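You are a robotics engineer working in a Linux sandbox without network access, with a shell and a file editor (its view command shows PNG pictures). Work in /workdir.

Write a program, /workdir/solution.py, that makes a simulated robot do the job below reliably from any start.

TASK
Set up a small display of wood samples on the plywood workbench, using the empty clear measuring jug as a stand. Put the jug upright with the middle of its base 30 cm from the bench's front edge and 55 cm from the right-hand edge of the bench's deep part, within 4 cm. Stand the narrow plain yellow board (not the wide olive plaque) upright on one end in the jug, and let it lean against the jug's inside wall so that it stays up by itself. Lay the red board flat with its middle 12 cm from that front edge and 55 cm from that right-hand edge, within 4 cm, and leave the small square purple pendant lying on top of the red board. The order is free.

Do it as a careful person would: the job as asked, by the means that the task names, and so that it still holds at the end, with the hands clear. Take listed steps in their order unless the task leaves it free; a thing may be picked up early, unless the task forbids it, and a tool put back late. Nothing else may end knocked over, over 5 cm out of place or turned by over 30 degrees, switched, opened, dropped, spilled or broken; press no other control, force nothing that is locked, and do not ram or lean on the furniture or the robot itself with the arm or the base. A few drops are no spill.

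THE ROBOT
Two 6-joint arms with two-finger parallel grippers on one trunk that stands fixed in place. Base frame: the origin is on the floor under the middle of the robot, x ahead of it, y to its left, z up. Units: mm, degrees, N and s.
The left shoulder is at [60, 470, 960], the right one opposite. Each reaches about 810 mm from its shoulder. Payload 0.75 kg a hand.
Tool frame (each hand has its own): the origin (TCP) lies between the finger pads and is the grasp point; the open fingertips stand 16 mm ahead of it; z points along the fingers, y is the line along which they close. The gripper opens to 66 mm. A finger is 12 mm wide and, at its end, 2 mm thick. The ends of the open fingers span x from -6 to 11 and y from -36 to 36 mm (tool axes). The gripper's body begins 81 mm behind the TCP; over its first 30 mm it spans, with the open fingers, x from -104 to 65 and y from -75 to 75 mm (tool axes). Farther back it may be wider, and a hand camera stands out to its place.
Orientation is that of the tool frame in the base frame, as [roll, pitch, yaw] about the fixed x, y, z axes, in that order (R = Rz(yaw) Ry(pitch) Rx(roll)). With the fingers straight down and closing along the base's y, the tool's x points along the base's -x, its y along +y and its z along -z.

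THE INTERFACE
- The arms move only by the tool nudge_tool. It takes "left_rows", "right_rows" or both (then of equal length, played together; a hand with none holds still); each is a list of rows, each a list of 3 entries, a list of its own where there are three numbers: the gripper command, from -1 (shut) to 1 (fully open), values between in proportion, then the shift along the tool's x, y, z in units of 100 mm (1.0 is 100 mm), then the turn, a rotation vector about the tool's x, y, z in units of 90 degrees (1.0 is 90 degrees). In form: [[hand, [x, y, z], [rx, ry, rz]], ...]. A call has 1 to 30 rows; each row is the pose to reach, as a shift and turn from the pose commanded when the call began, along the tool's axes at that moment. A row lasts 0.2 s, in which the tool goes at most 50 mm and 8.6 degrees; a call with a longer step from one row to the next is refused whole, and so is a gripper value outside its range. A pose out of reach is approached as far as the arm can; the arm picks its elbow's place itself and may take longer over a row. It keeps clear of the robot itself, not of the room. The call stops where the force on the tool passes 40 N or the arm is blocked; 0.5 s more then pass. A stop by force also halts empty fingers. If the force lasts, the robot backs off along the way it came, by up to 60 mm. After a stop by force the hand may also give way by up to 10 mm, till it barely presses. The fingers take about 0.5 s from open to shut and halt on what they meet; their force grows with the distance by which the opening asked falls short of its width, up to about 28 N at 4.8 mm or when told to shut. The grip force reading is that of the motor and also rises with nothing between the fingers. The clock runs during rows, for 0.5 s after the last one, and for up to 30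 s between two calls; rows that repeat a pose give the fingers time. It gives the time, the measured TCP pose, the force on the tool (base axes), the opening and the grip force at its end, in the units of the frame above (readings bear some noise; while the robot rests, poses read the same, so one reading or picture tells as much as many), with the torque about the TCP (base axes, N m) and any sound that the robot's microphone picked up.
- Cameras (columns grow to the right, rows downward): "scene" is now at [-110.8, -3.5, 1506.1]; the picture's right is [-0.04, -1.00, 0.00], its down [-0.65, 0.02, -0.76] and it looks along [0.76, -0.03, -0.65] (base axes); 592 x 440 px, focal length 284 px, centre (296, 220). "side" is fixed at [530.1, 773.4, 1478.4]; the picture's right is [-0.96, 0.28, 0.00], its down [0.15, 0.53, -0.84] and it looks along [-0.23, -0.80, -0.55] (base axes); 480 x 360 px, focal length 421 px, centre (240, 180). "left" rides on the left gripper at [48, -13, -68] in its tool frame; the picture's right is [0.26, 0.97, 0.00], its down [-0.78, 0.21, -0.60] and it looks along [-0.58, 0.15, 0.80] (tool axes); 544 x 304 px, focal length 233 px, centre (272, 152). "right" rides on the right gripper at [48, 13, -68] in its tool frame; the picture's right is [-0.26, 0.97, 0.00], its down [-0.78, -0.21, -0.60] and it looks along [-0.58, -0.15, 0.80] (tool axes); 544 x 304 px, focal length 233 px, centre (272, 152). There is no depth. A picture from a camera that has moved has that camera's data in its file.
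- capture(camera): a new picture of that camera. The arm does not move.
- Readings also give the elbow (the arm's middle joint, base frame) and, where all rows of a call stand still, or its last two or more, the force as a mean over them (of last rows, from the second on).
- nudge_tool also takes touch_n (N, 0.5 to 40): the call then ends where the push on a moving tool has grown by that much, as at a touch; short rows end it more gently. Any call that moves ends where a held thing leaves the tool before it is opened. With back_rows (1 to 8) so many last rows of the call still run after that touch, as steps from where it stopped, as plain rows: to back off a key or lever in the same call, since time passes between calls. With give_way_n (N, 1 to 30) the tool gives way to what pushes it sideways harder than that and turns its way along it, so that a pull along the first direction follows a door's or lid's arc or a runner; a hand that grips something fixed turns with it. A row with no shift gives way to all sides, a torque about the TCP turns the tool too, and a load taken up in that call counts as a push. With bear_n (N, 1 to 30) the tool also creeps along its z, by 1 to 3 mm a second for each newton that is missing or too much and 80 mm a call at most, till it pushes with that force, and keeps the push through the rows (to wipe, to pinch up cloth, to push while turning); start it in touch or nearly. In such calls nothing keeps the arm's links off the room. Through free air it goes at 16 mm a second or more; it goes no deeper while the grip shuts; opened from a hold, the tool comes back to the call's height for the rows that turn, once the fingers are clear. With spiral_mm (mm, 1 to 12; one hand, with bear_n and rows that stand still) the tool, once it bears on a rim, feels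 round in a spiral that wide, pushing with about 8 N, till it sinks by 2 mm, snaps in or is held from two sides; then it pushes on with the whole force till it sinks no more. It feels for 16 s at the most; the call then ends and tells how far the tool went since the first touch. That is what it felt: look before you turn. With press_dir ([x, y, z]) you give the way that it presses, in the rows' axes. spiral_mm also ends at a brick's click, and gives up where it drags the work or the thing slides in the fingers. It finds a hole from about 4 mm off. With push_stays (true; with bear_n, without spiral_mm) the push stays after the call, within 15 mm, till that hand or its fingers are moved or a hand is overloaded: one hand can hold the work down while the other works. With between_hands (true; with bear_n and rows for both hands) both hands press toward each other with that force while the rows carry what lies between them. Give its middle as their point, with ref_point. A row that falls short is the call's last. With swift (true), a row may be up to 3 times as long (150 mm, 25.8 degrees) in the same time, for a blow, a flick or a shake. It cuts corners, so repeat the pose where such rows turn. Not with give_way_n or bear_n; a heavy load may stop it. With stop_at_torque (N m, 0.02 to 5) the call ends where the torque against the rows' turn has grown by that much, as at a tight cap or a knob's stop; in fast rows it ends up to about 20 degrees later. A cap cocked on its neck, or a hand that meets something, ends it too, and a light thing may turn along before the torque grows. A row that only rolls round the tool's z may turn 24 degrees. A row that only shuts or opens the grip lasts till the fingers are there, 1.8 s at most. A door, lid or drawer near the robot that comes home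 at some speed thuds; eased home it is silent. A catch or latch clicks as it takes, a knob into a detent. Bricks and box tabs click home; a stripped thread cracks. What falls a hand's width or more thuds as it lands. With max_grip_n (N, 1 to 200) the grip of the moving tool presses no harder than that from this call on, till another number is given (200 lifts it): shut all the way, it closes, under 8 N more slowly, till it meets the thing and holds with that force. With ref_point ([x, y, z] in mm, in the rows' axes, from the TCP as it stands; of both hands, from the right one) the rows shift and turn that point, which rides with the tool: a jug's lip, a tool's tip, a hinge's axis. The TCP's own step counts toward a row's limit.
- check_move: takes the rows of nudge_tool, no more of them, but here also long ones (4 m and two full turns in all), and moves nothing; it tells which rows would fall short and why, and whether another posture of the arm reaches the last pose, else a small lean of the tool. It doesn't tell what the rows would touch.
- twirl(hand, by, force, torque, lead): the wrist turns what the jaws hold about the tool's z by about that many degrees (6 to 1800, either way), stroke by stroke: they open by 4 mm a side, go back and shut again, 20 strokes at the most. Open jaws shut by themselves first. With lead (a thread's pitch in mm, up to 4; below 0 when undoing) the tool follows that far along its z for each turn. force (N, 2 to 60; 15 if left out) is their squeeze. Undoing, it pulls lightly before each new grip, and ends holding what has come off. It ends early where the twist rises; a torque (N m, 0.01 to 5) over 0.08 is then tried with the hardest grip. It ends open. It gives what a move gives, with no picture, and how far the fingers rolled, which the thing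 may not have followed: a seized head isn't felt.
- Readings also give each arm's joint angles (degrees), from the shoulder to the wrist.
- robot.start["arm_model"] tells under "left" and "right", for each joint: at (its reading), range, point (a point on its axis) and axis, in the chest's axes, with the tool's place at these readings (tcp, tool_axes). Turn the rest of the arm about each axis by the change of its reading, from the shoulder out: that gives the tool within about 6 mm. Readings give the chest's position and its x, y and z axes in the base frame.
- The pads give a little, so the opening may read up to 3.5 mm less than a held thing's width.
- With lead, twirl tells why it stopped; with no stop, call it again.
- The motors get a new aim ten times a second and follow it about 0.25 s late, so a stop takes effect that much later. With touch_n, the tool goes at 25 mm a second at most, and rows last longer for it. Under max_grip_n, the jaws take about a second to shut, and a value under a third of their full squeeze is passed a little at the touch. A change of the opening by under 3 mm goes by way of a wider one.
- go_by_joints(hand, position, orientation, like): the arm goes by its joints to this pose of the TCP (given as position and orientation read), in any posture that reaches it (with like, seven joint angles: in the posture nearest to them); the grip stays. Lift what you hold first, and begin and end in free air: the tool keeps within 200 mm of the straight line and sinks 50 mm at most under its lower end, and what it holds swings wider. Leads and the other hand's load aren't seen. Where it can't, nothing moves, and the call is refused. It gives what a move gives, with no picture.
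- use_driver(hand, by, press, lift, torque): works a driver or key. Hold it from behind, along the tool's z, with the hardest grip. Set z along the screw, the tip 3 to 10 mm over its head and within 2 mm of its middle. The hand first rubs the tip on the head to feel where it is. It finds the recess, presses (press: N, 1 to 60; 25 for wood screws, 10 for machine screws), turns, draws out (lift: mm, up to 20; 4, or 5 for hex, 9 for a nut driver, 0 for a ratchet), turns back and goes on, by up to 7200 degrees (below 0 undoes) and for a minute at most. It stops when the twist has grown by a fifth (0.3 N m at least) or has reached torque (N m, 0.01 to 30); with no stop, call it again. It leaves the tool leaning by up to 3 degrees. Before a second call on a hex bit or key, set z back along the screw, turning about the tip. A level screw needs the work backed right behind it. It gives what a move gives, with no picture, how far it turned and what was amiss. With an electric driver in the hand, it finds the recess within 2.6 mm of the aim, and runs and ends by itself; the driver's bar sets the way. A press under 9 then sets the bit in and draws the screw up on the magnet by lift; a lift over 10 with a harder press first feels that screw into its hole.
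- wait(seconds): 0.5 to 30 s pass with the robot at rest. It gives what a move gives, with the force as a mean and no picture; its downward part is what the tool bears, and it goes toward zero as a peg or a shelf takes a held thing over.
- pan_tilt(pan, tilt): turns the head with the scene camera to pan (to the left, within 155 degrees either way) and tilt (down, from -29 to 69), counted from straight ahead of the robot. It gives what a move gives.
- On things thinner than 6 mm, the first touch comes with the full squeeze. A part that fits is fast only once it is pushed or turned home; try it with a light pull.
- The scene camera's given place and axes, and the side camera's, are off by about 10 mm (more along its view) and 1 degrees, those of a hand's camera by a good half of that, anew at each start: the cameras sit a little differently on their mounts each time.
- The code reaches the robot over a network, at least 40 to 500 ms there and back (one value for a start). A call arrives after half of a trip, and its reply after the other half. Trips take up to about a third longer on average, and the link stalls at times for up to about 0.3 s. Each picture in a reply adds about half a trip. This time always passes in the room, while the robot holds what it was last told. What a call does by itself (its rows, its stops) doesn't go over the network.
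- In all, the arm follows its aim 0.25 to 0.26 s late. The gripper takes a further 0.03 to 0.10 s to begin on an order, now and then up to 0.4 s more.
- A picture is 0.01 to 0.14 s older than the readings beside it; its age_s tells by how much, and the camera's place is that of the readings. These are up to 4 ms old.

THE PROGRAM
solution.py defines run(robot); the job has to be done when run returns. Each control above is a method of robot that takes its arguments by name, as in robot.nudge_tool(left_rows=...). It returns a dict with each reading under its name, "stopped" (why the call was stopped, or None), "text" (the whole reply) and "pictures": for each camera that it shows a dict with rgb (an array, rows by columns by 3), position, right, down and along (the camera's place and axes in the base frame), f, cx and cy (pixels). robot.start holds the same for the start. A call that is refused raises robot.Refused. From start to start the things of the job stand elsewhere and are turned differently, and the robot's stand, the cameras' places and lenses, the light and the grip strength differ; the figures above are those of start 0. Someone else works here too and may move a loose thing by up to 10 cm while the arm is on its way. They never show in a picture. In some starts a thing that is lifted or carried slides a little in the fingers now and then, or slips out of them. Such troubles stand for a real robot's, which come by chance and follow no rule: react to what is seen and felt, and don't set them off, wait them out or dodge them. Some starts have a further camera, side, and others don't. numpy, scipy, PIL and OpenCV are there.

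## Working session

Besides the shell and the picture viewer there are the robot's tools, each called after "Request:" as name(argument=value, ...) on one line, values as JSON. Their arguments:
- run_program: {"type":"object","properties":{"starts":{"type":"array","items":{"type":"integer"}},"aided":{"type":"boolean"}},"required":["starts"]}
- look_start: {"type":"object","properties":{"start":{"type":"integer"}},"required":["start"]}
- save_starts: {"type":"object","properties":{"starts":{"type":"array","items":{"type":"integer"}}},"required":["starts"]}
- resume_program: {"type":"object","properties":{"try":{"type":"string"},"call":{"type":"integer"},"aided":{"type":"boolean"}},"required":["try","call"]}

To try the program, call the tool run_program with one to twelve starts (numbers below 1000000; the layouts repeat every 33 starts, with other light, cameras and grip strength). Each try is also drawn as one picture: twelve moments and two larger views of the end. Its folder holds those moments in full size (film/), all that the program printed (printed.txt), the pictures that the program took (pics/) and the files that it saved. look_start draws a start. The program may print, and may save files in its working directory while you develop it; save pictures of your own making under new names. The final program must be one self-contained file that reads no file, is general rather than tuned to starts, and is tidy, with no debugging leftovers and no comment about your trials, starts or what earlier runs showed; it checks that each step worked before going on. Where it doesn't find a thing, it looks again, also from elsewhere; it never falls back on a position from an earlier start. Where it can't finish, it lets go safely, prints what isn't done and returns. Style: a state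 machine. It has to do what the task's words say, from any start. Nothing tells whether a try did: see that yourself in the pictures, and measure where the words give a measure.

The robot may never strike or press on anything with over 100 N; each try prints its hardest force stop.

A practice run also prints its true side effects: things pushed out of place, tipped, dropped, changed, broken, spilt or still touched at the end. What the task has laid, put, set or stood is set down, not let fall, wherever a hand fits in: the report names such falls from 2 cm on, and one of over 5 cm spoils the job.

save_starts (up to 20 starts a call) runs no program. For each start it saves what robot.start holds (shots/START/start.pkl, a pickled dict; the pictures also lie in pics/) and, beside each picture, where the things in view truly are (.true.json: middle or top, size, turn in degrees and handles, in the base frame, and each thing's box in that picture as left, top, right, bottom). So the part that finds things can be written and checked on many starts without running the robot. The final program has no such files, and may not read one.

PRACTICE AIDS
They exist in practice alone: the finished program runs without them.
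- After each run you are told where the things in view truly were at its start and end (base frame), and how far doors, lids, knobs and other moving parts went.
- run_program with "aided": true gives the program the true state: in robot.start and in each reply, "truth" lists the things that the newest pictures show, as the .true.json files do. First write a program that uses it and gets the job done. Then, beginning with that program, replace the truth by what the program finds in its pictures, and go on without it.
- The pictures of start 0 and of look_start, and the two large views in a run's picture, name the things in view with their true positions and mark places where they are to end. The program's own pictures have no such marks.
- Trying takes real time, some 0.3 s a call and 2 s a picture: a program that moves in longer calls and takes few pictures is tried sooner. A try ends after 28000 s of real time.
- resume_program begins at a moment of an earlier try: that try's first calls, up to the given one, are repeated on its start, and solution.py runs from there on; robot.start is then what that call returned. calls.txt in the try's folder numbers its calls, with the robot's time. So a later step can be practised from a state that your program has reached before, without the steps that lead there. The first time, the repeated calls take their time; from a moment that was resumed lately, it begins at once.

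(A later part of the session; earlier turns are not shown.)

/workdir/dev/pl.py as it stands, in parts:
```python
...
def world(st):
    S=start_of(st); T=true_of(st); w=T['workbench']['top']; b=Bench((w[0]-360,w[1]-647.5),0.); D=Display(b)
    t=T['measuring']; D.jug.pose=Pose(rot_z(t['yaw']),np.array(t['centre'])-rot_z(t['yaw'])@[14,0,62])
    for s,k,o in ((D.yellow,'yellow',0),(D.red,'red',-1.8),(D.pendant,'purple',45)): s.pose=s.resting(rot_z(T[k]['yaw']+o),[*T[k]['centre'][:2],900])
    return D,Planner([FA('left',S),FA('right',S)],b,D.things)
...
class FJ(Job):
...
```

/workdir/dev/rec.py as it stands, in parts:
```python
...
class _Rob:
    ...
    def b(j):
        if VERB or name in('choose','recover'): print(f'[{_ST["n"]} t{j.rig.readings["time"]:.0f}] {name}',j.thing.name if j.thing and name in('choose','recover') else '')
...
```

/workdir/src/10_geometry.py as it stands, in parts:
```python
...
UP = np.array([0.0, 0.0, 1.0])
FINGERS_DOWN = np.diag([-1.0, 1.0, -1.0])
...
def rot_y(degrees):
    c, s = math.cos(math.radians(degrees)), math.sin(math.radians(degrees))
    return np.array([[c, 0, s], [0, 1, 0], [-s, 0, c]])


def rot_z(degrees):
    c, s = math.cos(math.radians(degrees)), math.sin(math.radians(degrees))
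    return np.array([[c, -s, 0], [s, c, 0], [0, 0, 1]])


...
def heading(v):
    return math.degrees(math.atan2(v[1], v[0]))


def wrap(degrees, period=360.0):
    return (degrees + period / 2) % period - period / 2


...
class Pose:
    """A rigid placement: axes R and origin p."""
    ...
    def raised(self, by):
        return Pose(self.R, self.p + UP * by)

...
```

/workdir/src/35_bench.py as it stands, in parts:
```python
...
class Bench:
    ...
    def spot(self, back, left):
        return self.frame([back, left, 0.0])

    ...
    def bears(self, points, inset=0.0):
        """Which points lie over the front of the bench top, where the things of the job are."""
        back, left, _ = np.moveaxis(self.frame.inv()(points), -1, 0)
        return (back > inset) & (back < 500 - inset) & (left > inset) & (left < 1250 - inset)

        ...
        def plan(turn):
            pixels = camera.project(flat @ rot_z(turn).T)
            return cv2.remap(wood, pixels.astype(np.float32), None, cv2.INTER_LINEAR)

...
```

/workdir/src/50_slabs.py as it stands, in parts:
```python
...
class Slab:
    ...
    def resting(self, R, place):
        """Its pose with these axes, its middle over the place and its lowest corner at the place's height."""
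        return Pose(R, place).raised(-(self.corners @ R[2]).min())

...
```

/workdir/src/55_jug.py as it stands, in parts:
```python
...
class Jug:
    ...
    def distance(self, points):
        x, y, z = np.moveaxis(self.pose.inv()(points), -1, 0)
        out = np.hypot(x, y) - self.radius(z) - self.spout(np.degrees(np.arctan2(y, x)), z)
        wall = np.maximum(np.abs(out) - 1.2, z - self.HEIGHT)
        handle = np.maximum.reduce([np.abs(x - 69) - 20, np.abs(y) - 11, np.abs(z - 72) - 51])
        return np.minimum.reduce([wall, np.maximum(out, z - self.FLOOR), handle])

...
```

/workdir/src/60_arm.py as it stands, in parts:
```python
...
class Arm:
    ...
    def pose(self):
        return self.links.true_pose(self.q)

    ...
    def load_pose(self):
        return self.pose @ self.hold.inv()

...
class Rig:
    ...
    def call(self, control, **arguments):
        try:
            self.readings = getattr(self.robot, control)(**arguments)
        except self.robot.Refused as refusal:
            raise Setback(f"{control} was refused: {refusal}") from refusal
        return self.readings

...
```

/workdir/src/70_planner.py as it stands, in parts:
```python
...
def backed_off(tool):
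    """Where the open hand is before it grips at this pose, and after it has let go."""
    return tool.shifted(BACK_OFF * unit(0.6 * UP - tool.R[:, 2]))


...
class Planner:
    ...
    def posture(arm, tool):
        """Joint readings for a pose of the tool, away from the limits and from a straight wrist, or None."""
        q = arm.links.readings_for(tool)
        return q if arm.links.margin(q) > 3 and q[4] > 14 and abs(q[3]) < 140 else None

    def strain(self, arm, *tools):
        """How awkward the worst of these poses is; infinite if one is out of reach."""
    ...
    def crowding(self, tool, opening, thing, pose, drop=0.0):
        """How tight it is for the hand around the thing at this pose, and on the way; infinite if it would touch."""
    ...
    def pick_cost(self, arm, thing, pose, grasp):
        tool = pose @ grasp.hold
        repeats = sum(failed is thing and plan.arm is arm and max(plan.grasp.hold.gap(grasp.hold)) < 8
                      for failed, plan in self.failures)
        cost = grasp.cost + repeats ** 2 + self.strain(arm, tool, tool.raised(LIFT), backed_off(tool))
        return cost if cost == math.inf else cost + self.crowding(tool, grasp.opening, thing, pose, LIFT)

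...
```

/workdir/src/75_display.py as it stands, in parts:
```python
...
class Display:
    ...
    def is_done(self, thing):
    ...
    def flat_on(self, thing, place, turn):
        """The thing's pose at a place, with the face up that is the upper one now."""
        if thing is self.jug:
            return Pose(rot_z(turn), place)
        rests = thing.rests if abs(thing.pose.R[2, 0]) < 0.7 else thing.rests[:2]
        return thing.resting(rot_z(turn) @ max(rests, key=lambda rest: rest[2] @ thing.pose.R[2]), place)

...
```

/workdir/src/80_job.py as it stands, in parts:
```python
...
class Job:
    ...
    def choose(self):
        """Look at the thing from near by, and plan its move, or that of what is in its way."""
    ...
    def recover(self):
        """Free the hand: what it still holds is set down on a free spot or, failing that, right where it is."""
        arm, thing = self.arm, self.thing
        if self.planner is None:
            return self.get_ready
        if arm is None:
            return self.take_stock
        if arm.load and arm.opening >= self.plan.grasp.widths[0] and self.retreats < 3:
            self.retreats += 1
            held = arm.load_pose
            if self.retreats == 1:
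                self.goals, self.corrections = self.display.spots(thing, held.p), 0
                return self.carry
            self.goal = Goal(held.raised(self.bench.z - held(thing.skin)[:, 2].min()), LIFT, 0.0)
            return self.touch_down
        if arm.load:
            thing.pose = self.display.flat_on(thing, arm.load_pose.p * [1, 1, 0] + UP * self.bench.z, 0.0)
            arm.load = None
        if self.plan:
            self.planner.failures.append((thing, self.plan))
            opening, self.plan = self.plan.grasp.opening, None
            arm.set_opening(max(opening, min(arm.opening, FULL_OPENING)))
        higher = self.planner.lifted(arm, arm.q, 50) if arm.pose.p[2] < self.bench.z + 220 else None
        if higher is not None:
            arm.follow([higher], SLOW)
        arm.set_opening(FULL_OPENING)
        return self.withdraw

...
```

View /workdir/v/a.png

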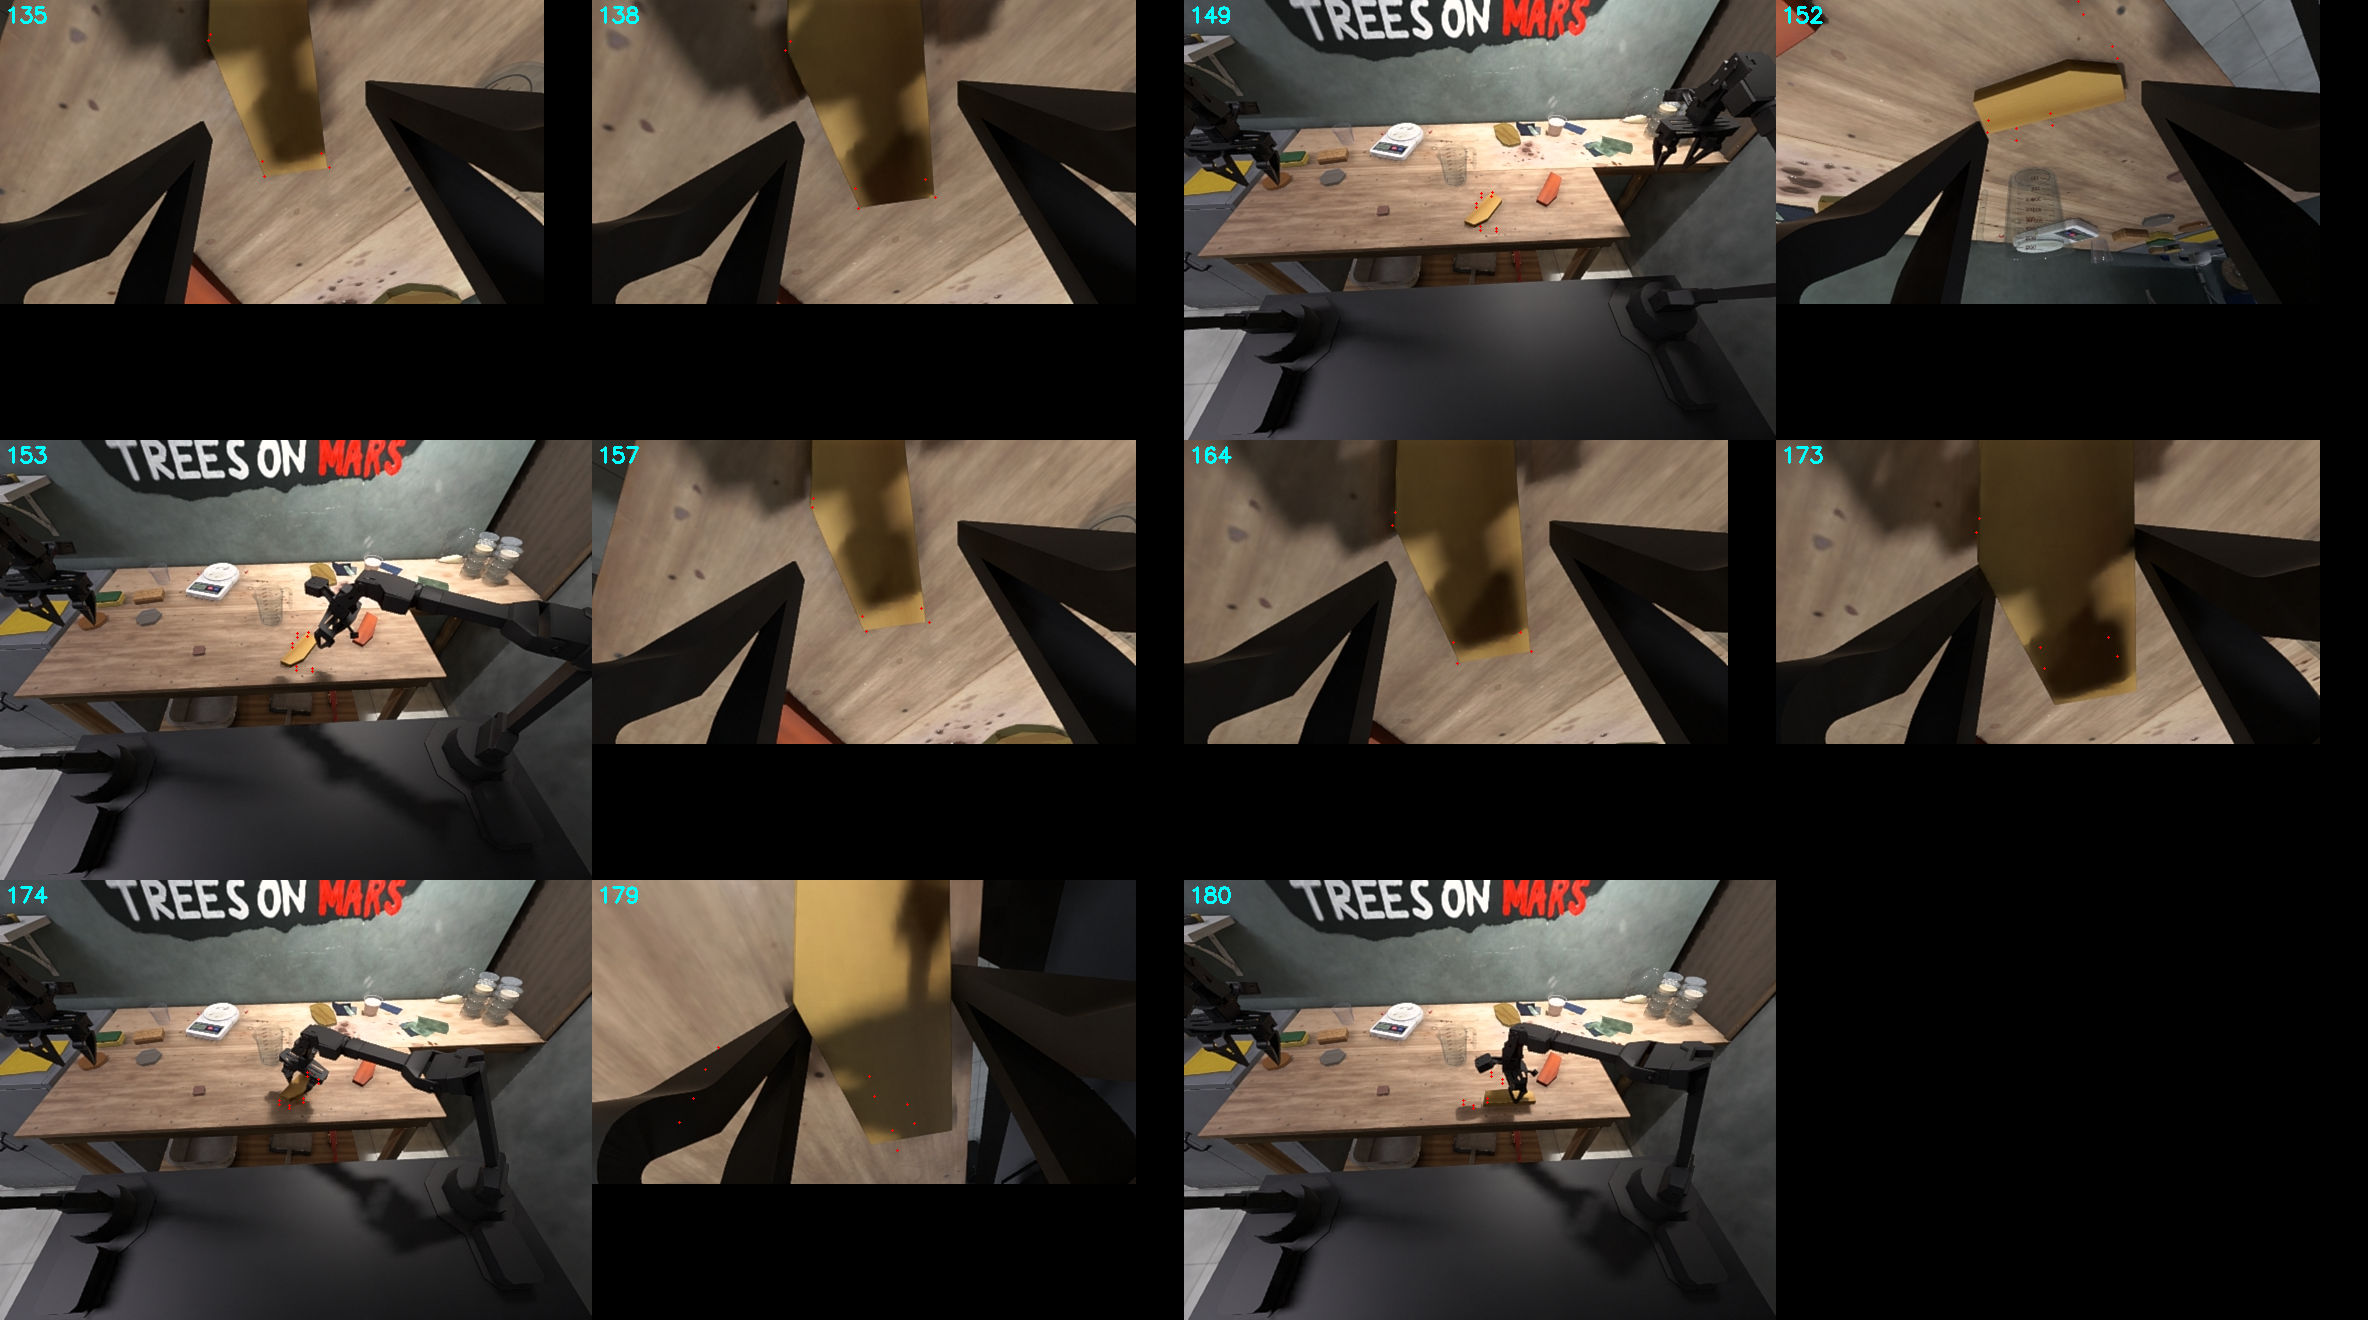

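```bash
cd /workdir && cat > /tmp/p.py <<'E'
import sys; sys.path.insert(0,'dev'); from ed import *
sub('80','''        if arm.load and arm.opening >= self.plan.grasp.widths[0] and self.retreats < 3:
''','''        self.rig.call("wait", seconds=1.0)
        if arm.load and arm.opening >= min(self.plan.grasp.widths[0], 3) and self.retreats < 3:
''')
sub('80','''            thing.pose = self.display.flat_on(thing, arm.load_pose.p * [1, 1, 0] + UP * self.bench.z, 0.0)
''','''            lost = arm.load_pose
            thing.pose = self.display.flat_on(thing, np.r_[lost.p[:2], self.bench.z], heading(lost.R[:, 0]))
''')
E
python /tmp/p.py; cat > dev/mc.py <<'E'
import os; os.environ['OMP_NUM_THREADS']=os.environ['OPENBLAS_NUM_THREADS']='1'
__name__='x'
exec(open('dev/pl.py').read())
def shove(D,th,rng):
    for _ in range(100):
        a=rng.uniform(0,360); p=Pose(rot_z(rng.uniform(-6,6))@th.pose.R,th.pose.p+rot_z(a)[:,0]*rng.uniform(50,100)); pts=p(th.skin)
        if D.bench.bears(pts,8).all() and all(o.distance(pts).min()>15 for o in D.things if o is not th): th.pose=p; return
def play2(seed):
    rng=np.random.default_rng(seed); st=seed%20; D,P=world(st); J=FJ(D,P); victim=D.things[rng.choice([0,1,1,2,2,3])]; out=[]; bad=False; t0=time.time()
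    name=victim.name
    for step in range(16):
        th=next((t for t in D.things if not D.is_done(t)),None)
        if th is None: break
        J.thing=th; J.tries[th]+=1
        try: J.choose()
        except Setback as e: out.append(f'{J.thing.name[:3]} NONE at {J.thing.pose.p[:2].round()} {heading(J.thing.pose.R[:,0]):.0f}'); bad=True; break
        p=J.plan; T=J.thing
        if T is victim: shove(D,T,rng); victim=None; continue
        c=P.pick_cost(p.arm,T,T.pose,p.grasp); tool=p.goal.pose@p.grasp.hold
        c2=P.strain(p.arm,tool,tool.raised(p.goal.drop),backed_off(tool))+P.crowding(tool,p.grasp.opening,T,p.goal.pose,p.goal.drop)
        T.pose=p.goal.pose; out.append(f'{T.name[:3]}{p.arm.name[0].upper()}{"" if D.is_done(T) else "*"} {c:.0f}/{c2:.0f}')
    else: bad=True
    print('BAD' if bad else 'ok ',seed,name[:3],' '.join(out),round(time.time()-t0),flush=True)
if len(sys.argv)>1:
    for seed in eval(sys.argv[1]): play2(seed)
E
timeout 570 python dev/mc.py 'range(0,200,2)' > /tmp/a.txt & timeout 570 python dev/mc.py 'range(1,200,2)' > /tmp/b.txt; wait; cat /tmp/a.txt /tmp/b.txt
```

```text
ok  0 pen jugL 1/0 yelL 3/3 redR* 0/0 redL 0/0 penL 0/0 14
ok  2 pen jugL 2/0 yelR 3/4 redR 2/0 penL 0/0 6
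ok  4 red jugR 2/0 yelR 0/4 redR 0/0 penL 1/0 3
ok  6 yel jugR 2/0 yelR 1/4 redR 0/0 penL 1/0 5
ok  8 red jugL 3/0 yelR 2/6 redR 3/0 penL 0/0 9
ok  10 red jugR 2/0 yelR* 3/0 yelR 0/4 redR 0/0 penL 1/0 14
ok  12 red jugR 2/0 yelR 3/4 redR 0/0 penL 1/0 16
ok  14 jug jugR 2/0 yelR 0/4 redR 0/0 penL 1/0 6
ok  16 red jugL 3/0 yelL* 2/0 yelL 0/4 redR 2/0 penL 0/0 20
ok  18 pen jugR 2/0 yelR* 0/0 yelR 0/4 redR 0/0 penL 1/0 16
ok  20 pen jugL 1/0 yelL 3/3 redR* 0/0 redL 0/0 penL 0/0 22
ok  22 red jugL 2/0 yelR 3/4 redR 2/0 penL 0/0 11
ok  24 yel jugR 2/0 yelR 0/4 redR 0/0 penL 1/0 5
ok  26 pen jugR 2/0 yelR 1/4 redR 0/0 penL 1/0 6
ok  28 red jugL 3/0 yelR 2/6 redR 2/0 penL 0/0 18
ok  30 jug jugR 1/0 yelR* 3/0 yelR 1/4 redR 0/0 penL 1/0 12
ok  32 pen jugR 2/0 yelR 3/4 redR 0/0 penL 1/0 11
ok  34 jug jugR 2/0 yelR 0/4 redR 0/0 penL 1/0 3
ok  36 yel jugL 3/0 yelR 0/6 redR 3/0 penL 0/0 16
ok  38 yel jugR 2/0 yelR* 1/0 yelR 0/4 redR 0/0 penL 1/0 12
ok  40 red jugL 1/0 yelL 3/3 redR* 0/0 redL 0/0 penL 0/0 17
ok  42 jug jugL 2/0 yelR 3/4 redR 2/0 penL 0/0 6
ok  44 red jugR 2/0 yelR 0/4 redR 1/0 penL 1/0 3
ok  46 red jugR 2/0 yelR 1/4 redR 1/0 penL 1/0 4
ok  48 jug jugL 3/0 yelR 2/6 redR 2/0 penL 0/0 8
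ok  50 red jugR 2/0 yelR* 3/0 yelR 0/4 redR 0/0 penL 1/0 9
ok  52 pen jugR 2/0 yelR 3/4 redR 0/0 penL 1/0 8
ok  54 yel jugR 2/0 yelR 0/4 redR 0/0 penL 1/0 3
ok  56 yel jugL 3/0 yelL* 5/0 yelL 0/4 redR 3/0 penL 0/0 11
ok  58 red jugR 2/0 yelR* 0/0 yelR 0/4 redR 0/0 penL 1/0 8
ok  60 yel jugL 1/0 yelR* 1/0 yelL 1/3 redR* 0/0 redL 0/0 penL 0/0 28
ok  62 yel jugL 2/0 yelR 1/4 redR 2/0 penL 0/0 12
ok  64 red jugR 2/0 yelR 0/4 redR 0/0 penL 1/0 6
ok  66 pen jugR 2/0 yelR 1/4 redR 0/0 penL 1/0 7
ok  68 yel jugL 3/0 yelR* 3/0 yelL 1/4 redR 2/0 penL 0/0 26
ok  70 red jugR 2/0 yelR* 3/0 yelR 0/4 redR 0/0 penL 1/0 16
ok  72 pen jugR 2/0 yelR 3/4 redR 0/0 penL 1/0 18
ok  74 yel jugR 2/0 yelR 0/4 redR 0/0 penL 1/0 8
ok  76 red jugL 3/0 yelL* 2/0 yelL 0/4 redR 3/0 penL 0/0 26
ok  78 red jugR 2/0 yelR* 0/0 yelR 0/4 redR 0/0 penL 1/0 20
ok  80 pen jugL 1/0 yelL 3/3 redR* 0/0 redL 0/0 penL 0/0 30
ok  82 red jugL 2/0 yelR 3/4 redR 2/0 penL 0/0 14
ok  84 red jugR 2/0 yelR 0/4 redR 0/0 penL 1/0 6
ok  86 pen jugR 2/0 yelR 1/4 redR 0/0 penL 1/0 8
ok  88 red jugL 3/0 yelR 2/6 redR 2/0 penL 0/0 20
ok  90 red jugR 2/0 yelR* 3/0 yelR 0/4 redR 0/0 penL 1/0 18
ok  1 yel jugL 2/0 yelR* 0/0 yelL 1/4 redR 2/0 penL 0/0 16
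ok  3 red jugL 4/1 yelR 1/4 redR 1/0 penL 1/0 4
ok  5 red jugR 2/0 yelR 0/4 redR 0/0 penL 1/0 3
ok  7 pen yelL* 13/0 jugL 1/0 yelL 1/3 redR* 0/0 redL 0/0 penL 0/0 9
ok  9 yel jugR 2/0 yelL 0/5 redR 0/0 penL 1/0 13
ok  11 jug jugL 2/0 yelR 0/5 redR 2/0 penL 0/0 8
ok  13 pen jugL 2/0 yelL 2/4 redR 2/0 penL 0/0 13
ok  15 pen jugL 2/0 yelR 1/4 redR 2/0 penL 0/0 6
ok  17 red jugR 2/0 yelR 0/4 redR 0/0 penL 1/0 4
ok  19 red jugL 2/0 yelR 1/4 redR 2/0 penL 0/0 8
ok  21 yel jugL 2/0 yelR* 0/0 yelR 0/5 redR 2/0 penL 0/0 25
ok  23 jug jugR 2/0 yelR 0/5 redR 1/0 penL 1/0 6
ok  25 red jugR 2/0 yelR 0/4 redR 1/0 penL 1/0 6
ok  27 jug yelL* 13/0 jugL 1/0 yelL 1/3 redR* 0/0 redL 0/0 penL 0/0 18
ok  29 pen jugR 2/0 yelL 3/4 redR 0/0 penL 1/0 19
ok  31 red jugL 2/0 yelR 0/5 redR 2/0 penL 0/0 6
ok  33 pen jugL 2/0 yelL 2/4 redR 2/0 penL 0/0 12
ok  35 jug jugL 2/0 yelR 1/4 redR 2/0 penL 0/0 5
ok  37 jug jugR 1/0 yelR 1/4 redR 0/0 penL 1/0 4
ok  39 pen jugL 2/0 yelR 1/4 redR 2/0 penL 0/0 4
ok  41 red jugL 2/0 yelR* 0/0 yelL 1/4 redR 2/0 penL 0/0 12
ok  43 red jugL 4/1 yelR 1/4 redR 1/0 penL 1/0 4
ok  45 pen jugR 2/0 yelR 0/4 redR 0/0 penL 1/0 3
ok  47 jug yelL* 13/0 jugL 1/0 yelL 1/3 redR* 0/0 redL 0/0 penL 0/0 10
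ok  49 jug jugR 1/0 yelL 3/4 redR 0/0 penL 1/0 11
ok  51 yel jugL 2/0 yelR 1/4 redR 2/0 penL 0/0 3
ok  53 red jugL 2/0 yelL 2/4 redR 2/0 penL 0/0 7
ok  55 pen jugL 2/0 yelR 1/4 redR 2/0 penL 0/0 3
ok  57 jug jugR 1/0 yelR 1/4 redR 0/0 penL 1/0 3
ok  59 red jugL 2/0 yelR 1/4 redR 2/0 penL 0/0 5
ok  61 yel jugL 2/0 yelR 0/5 redR 2/0 penL 0/0 15
ok  63 yel jugL 4/1 yelR 1/4 redR 1/0 penL 1/0 3
ok  65 yel jugR 2/0 yelR 0/4 redR 0/0 penL 1/0 3
ok  67 red yelL* 13/0 jugL 1/0 yelL 1/3 redR* 0/0 redL 0/0 penL 0/0 12
ok  69 jug jugR 1/0 yelL 3/4 redR 0/0 penL 1/0 10
ok  71 pen jugL 2/0 yelR 0/5 redR 2/0 penL 0/0 3
ok  73 red jugL 2/0 yelL 2/4 redR 2/0 penL 0/0 8
ok  75 red jugL 2/0 yelR 1/4 redR 2/0 penL 0/0 3
ok  77 jug jugR 1/0 yelR 1/4 redR 0/0 penL 1/0 3
ok  79 jug jugL 2/0 yelR 1/4 redR 2/0 penL 0/0 4
ok  81 jug jugL 2/0 yelR* 0/0 yelL 1/4 redR 2/0 penL 0/0 16
ok  83 red jugL 4/1 yelR 1/4 redR 1/0 penL 1/0 6
ok  85 red jugR 2/0 yelR 0/4 redR 0/0 penL 1/0 4
ok  87 red yelL* 13/0 jugL 1/0 yelL 1/3 redR* 0/0 redL 0/0 penL 0/0 29
ok  89 pen jugR 2/0 yelL 3/4 redR 0/0 penL 1/0 19
ok  91 red jugL 2/0 yelR 0/5 redR 2/0 penL 0/0 7
ok  93 pen jugL 2/0 yelL 2/4 redR 2/0 penL 0/0 17
ok  95 yel jugL 2/0 yelR 1/4 redR 2/0 penL 0/0 6
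ok  97 jug jugR 1/0 yelR 1/4 redR 0/0 penL 1/0 7
ok  99 pen jugL 2/0 yelR 1/4 redR 2/0 penL 0/0 7
ok  101 yel jugL 2/0 yelR* 0/0 yelL 1/4 redR 2/0 penL 0/0 34
ok  103 red jugL 4/1 yelR 1/4 redR 1/0 penL 1/0 8
ok  105 yel jugR 2/0 yelR 0/4 redR 0/0 penL 1/0 6
ok  107 jug yelL* 13/0 jugL 1/0 yelL 1/3 redR* 0/0 redL 0/0 penL 0/0 22
ok  109 red jugR 2/0 yelL 3/4 redR 0/0 penL 1/0 20
ok  111 yel jugL 2/0 yelR 0/5 redR 2/0 penL 0/0 13
ok  113 yel jugL 2/0 yelR* 1/0 yelL 1/4 redR 2/0 penL 0/0 21
ok  115 red jugL 2/0 yelR 1/4 redR 2/0 penL 0/0 8
ok  117 jug jugL 5/1 yelR 1/4 redR 0/0 penL 1/0 7
```

```bash
cd /workdir && cat > dev/mc2.py <<'E'
import sys; A=sys.argv[1:]; sys.argv=sys.argv[:1]
exec(open('dev/mc.py').read())
W=world; CUR={}
def world(st):
    rng=np.random.default_rng(1000+CUR['seed']); D,P=W(st); b=D.bench
    while True:
        for t,bk,lf in ((D.yellow,(80,375),(310,470)),(D.red,(80,350),(90,360)),(D.pendant,(25,230),(680,850))):
            t.pose=t.resting(rot_z(rng.uniform(0,360)),b.spot(rng.uniform(*bk),rng.uniform(*lf)))
        if all(b.bears(t.pose(t.skin),5).all() and all(o.distance(t.pose(t.skin)).min()>25 for o in D.things if o is not t) for t in D.things): return D,P
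if A:
  for seed in eval(A[0]): CUR['seed']=seed; print(world(seed%20)[0].bench.corner,end=' '); play2(seed)
E
timeout 575 python dev/mc2.py 'range(0,200,2)' > /tmp/a.txt & timeout 575 python dev/mc2.py 'range(1,200,2)' > /tmp/b.txt; wait; cat /tmp/a.txt /tmp/b.txt | wc -l;  cat /tmp/a.txt /tmp/b.txt | grep -E 'BAD| [0-9][0-9]+/|/[0-9][0-9]'; cat /tmp/a.txt /tmp/b.txt | cut -c1-14 | sort | uniq -c
```

```text
78
[ 230.  -584.5] ok  6 yel yelR* 25/0 jugR 2/0 yelR* 0/0 yelR 0/4 redR 0/0 penL 1/0 20
[ 280.  -484.5] BAD 16 red jugL 3/0 yel NONE at [641. -51.] 161 4
[ 230.  -584.5] ok  26 pen jugR 2/0 yelR* 10/0 yelR 0/4 redR 0/0 penL 1/0 10
[ 280.  -484.5] BAD 36 yel jugL 3/0 yel NONE at [596. -95.] 106 3
[ 230.  -384.5] ok  40 red yelL* 7/0 yelL* 2/1 yelL* 2/1 jugL 1/0 yelL 13/4 redR* 0/0 redL 0/0 penL 0/0 26
[ 230.  -584.5] BAD 54 yel jugR 2/0 yel NONE at [ 651. -160.] 92 52
[ 280.  -484.5] BAD 68 yel jugL 3/0 yel NONE at [ 634. -214.] -65 5
[ 230.  -585.5] ok  17 red yelR* 10/0 jugR 2/0 yelR 0/4 redR 0/0 penL 1/0 6
[ 280.  -535.5] BAD 23 jug yel NONE at [627. -80.] 122 0
[ 230.  -484.5] BAD 33 pen yel NONE at [568. -27.] -62 1
[ 230.  -484.5] ok  55 pen yelL* 12/0 jugL 2/0 yelL 1/4 redR 2/0 penL 0/0 8
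[ 230.  -384.5] ok  67 red jugL 1/0 yelR* 21/0 yelL 0/3 redR* 0/0 redL 0/0 penL 0/0 25
[ 230.  -484.5] BAD 73 red jugL 2/0 yel NONE at [583. -78.] 117 6
[ 230.  -484.5] BAD 79 jug yel NONE at [585. -20.] -21 1
      8 [ 230.  -384.5
     25 [ 230.  -484.5
     18 [ 230.  -584.5
     15 [ 230.  -585.5
      7 [ 280.  -484.5
      5 [ 280.  -535.5
```

```bash
cd /workdir && cat > /tmp/q.py <<'E'
__name__='x'
exec(open('dev/pl.py').read())
for st in range(20):
    D,P=world(st); out=[]
    for t in D.things:
        d=[(np.linalg.norm((t.pose.p-a.links.shoulder)[:2]),a.name[0],abs(wrap(heading(t.pose.R[:,0])-heading(t.pose.p-a.links.shoulder),180))) for a in P.arms]
        m=min(d); out.append(f'{t.name[:3]} {m[1]}{m[0]:.0f} /{m[2]:2.0f}')
    print(st,D.bench.corner,' | '.join(out),'goal',round(min(np.linalg.norm((D.bench.spot(300,550)-a.links.shoulder)[:2]) for a in P.arms)))
a=P.arms[0]; L=a.links; print(L.shoulder,L.upper,L.fore,L.hand)
for lean in (0,9,14,20,30,38):
    print(lean,max(r for r in range(300,900,2) if P.posture(a,Pose(rot_y(-lean)@FINGERS_DOWN,[L.shoulder[0]+r,L.shoulder[1],918])) is not None))
E
python /tmp/q.py
```

```text
0 [ 230.  -384.5] jug l465 /65 | yel l489 /69 | red r353 /11 | pen l315 /58 goal 560
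1 [ 230.  -484.5] jug l516 /54 | yel r458 /50 | red r551 /22 | pen l383 /62 goal 620
2 [ 230.  -484.5] jug l516 /54 | yel r628 /45 | red r392 /65 | pen l372 /31 goal 620
3 [ 280.  -535.5] jug l586 /53 | yel r494 /31 | red r328 / 8 | pen l400 /34 goal 691
4 [ 230.  -584.5] jug l580 /46 | yel r427 /75 | red r438 / 9 | pen l440 /79 goal 641
5 [ 230.  -585.5] jug l580 /46 | yel r412 /31 | red r497 / 8 | pen l377 /67 goal 640
6 [ 230.  -584.5] jug l580 /46 | yel r415 /85 | red r476 /52 | pen l341 /26 goal 641
7 [ 230.  -384.5] jug l465 /65 | yel l686 /45 | red r379 /75 | pen l325 /80 goal 560
8 [ 280.  -484.5] jug l558 /57 | yel r542 /78 | red r515 /37 | pen l395 /24 goal 659
9 [ 230.  -584.5] jug l580 /46 | yel r444 /27 | red r404 /43 | pen l450 /24 goal 641
10 [ 230.  -585.5] jug l580 /46 | yel r552 /73 | red r387 /83 | pen l342 / 7 goal 640
11 [ 230.  -484.5] jug l516 /54 | yel r474 / 8 | red r442 /22 | pen l385 /39 goal 620
12 [ 230.  -584.5] jug l580 /46 | yel r414 /18 | red r376 / 1 | pen l405 /43 goal 641
13 [ 230.  -484.5] jug l516 /54 | yel r467 /17 | red r454 /57 | pen l325 /72 goal 620
14 [ 230.  -584.5] jug l580 /46 | yel r470 /40 | red r486 / 7 | pen l427 /85 goal 641
15 [ 230.  -484.5] jug l516 /54 | yel r568 /21 | red r316 / 3 | pen l396 /28 goal 620
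16 [ 280.  -484.5] jug l558 /57 | yel r544 /85 | red r475 /53 | pen l406 /60 goal 659
17 [ 230.  -585.5] jug l580 /46 | yel r347 /48 | red r493 /54 | pen l478 /22 goal 640
18 [ 230.  -585.5] jug l580 /46 | yel r450 /18 | red r321 /22 | pen l441 /42 goal 640
19 [ 230.  -484.5] jug l516 /54 | yel r526 /45 | red r372 /59 | pen l284 /56 goal 620
[ 60. 470. 960.] 305.8809899290899 300.0056832795006 199.70811200349374
0 578
9 610
14 628
20 650
30 686
38 712
```

```bash
cd /workdir; ls; wc -l src/*.py; cat dev/build.sh; ls runs | tail -30
```

```text
__pycache__
dev
pics
runs
shots
solution.py
src
start0
tools_list.py
tools_mont.py
v
   15 src/00_head.py
  115 src/10_geometry.py
   86 src/20_kinematics.py
  150 src/30_cameras.py
   61 src/35_bench.py
  155 src/40_calibration.py
  159 src/50_slabs.py
  131 src/55_jug.py
  185 src/60_arm.py
  186 src/70_planner.py
  125 src/75_display.py
  376 src/80_job.py
 1744 total
cd /workdir
if [ "$1" = final ]; then cat src/[0-9]*.py > solution.py; else (cat src/[0-9]*.py; echo "VERB=${1:-0}"; cat dev/rec.py; [ -n "$2" ] && cat $2) > solution.py; fi
python -m py_compile solution.py && wc -l solution.py
007_start0
007_start3
007_start4
007_start5
008_start0
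008_start7
009_start0
009_start7
010_start33
010_start7
011_start7
012_start4
013_start1
014_start1
015_start10
015_start3
015_start7
015_start9
016_start0
016_start1
016_start12
016_start2
016_start5
016_start8
017_start11
017_start13
017_start14
017_start15
017_start16
017_start6
```

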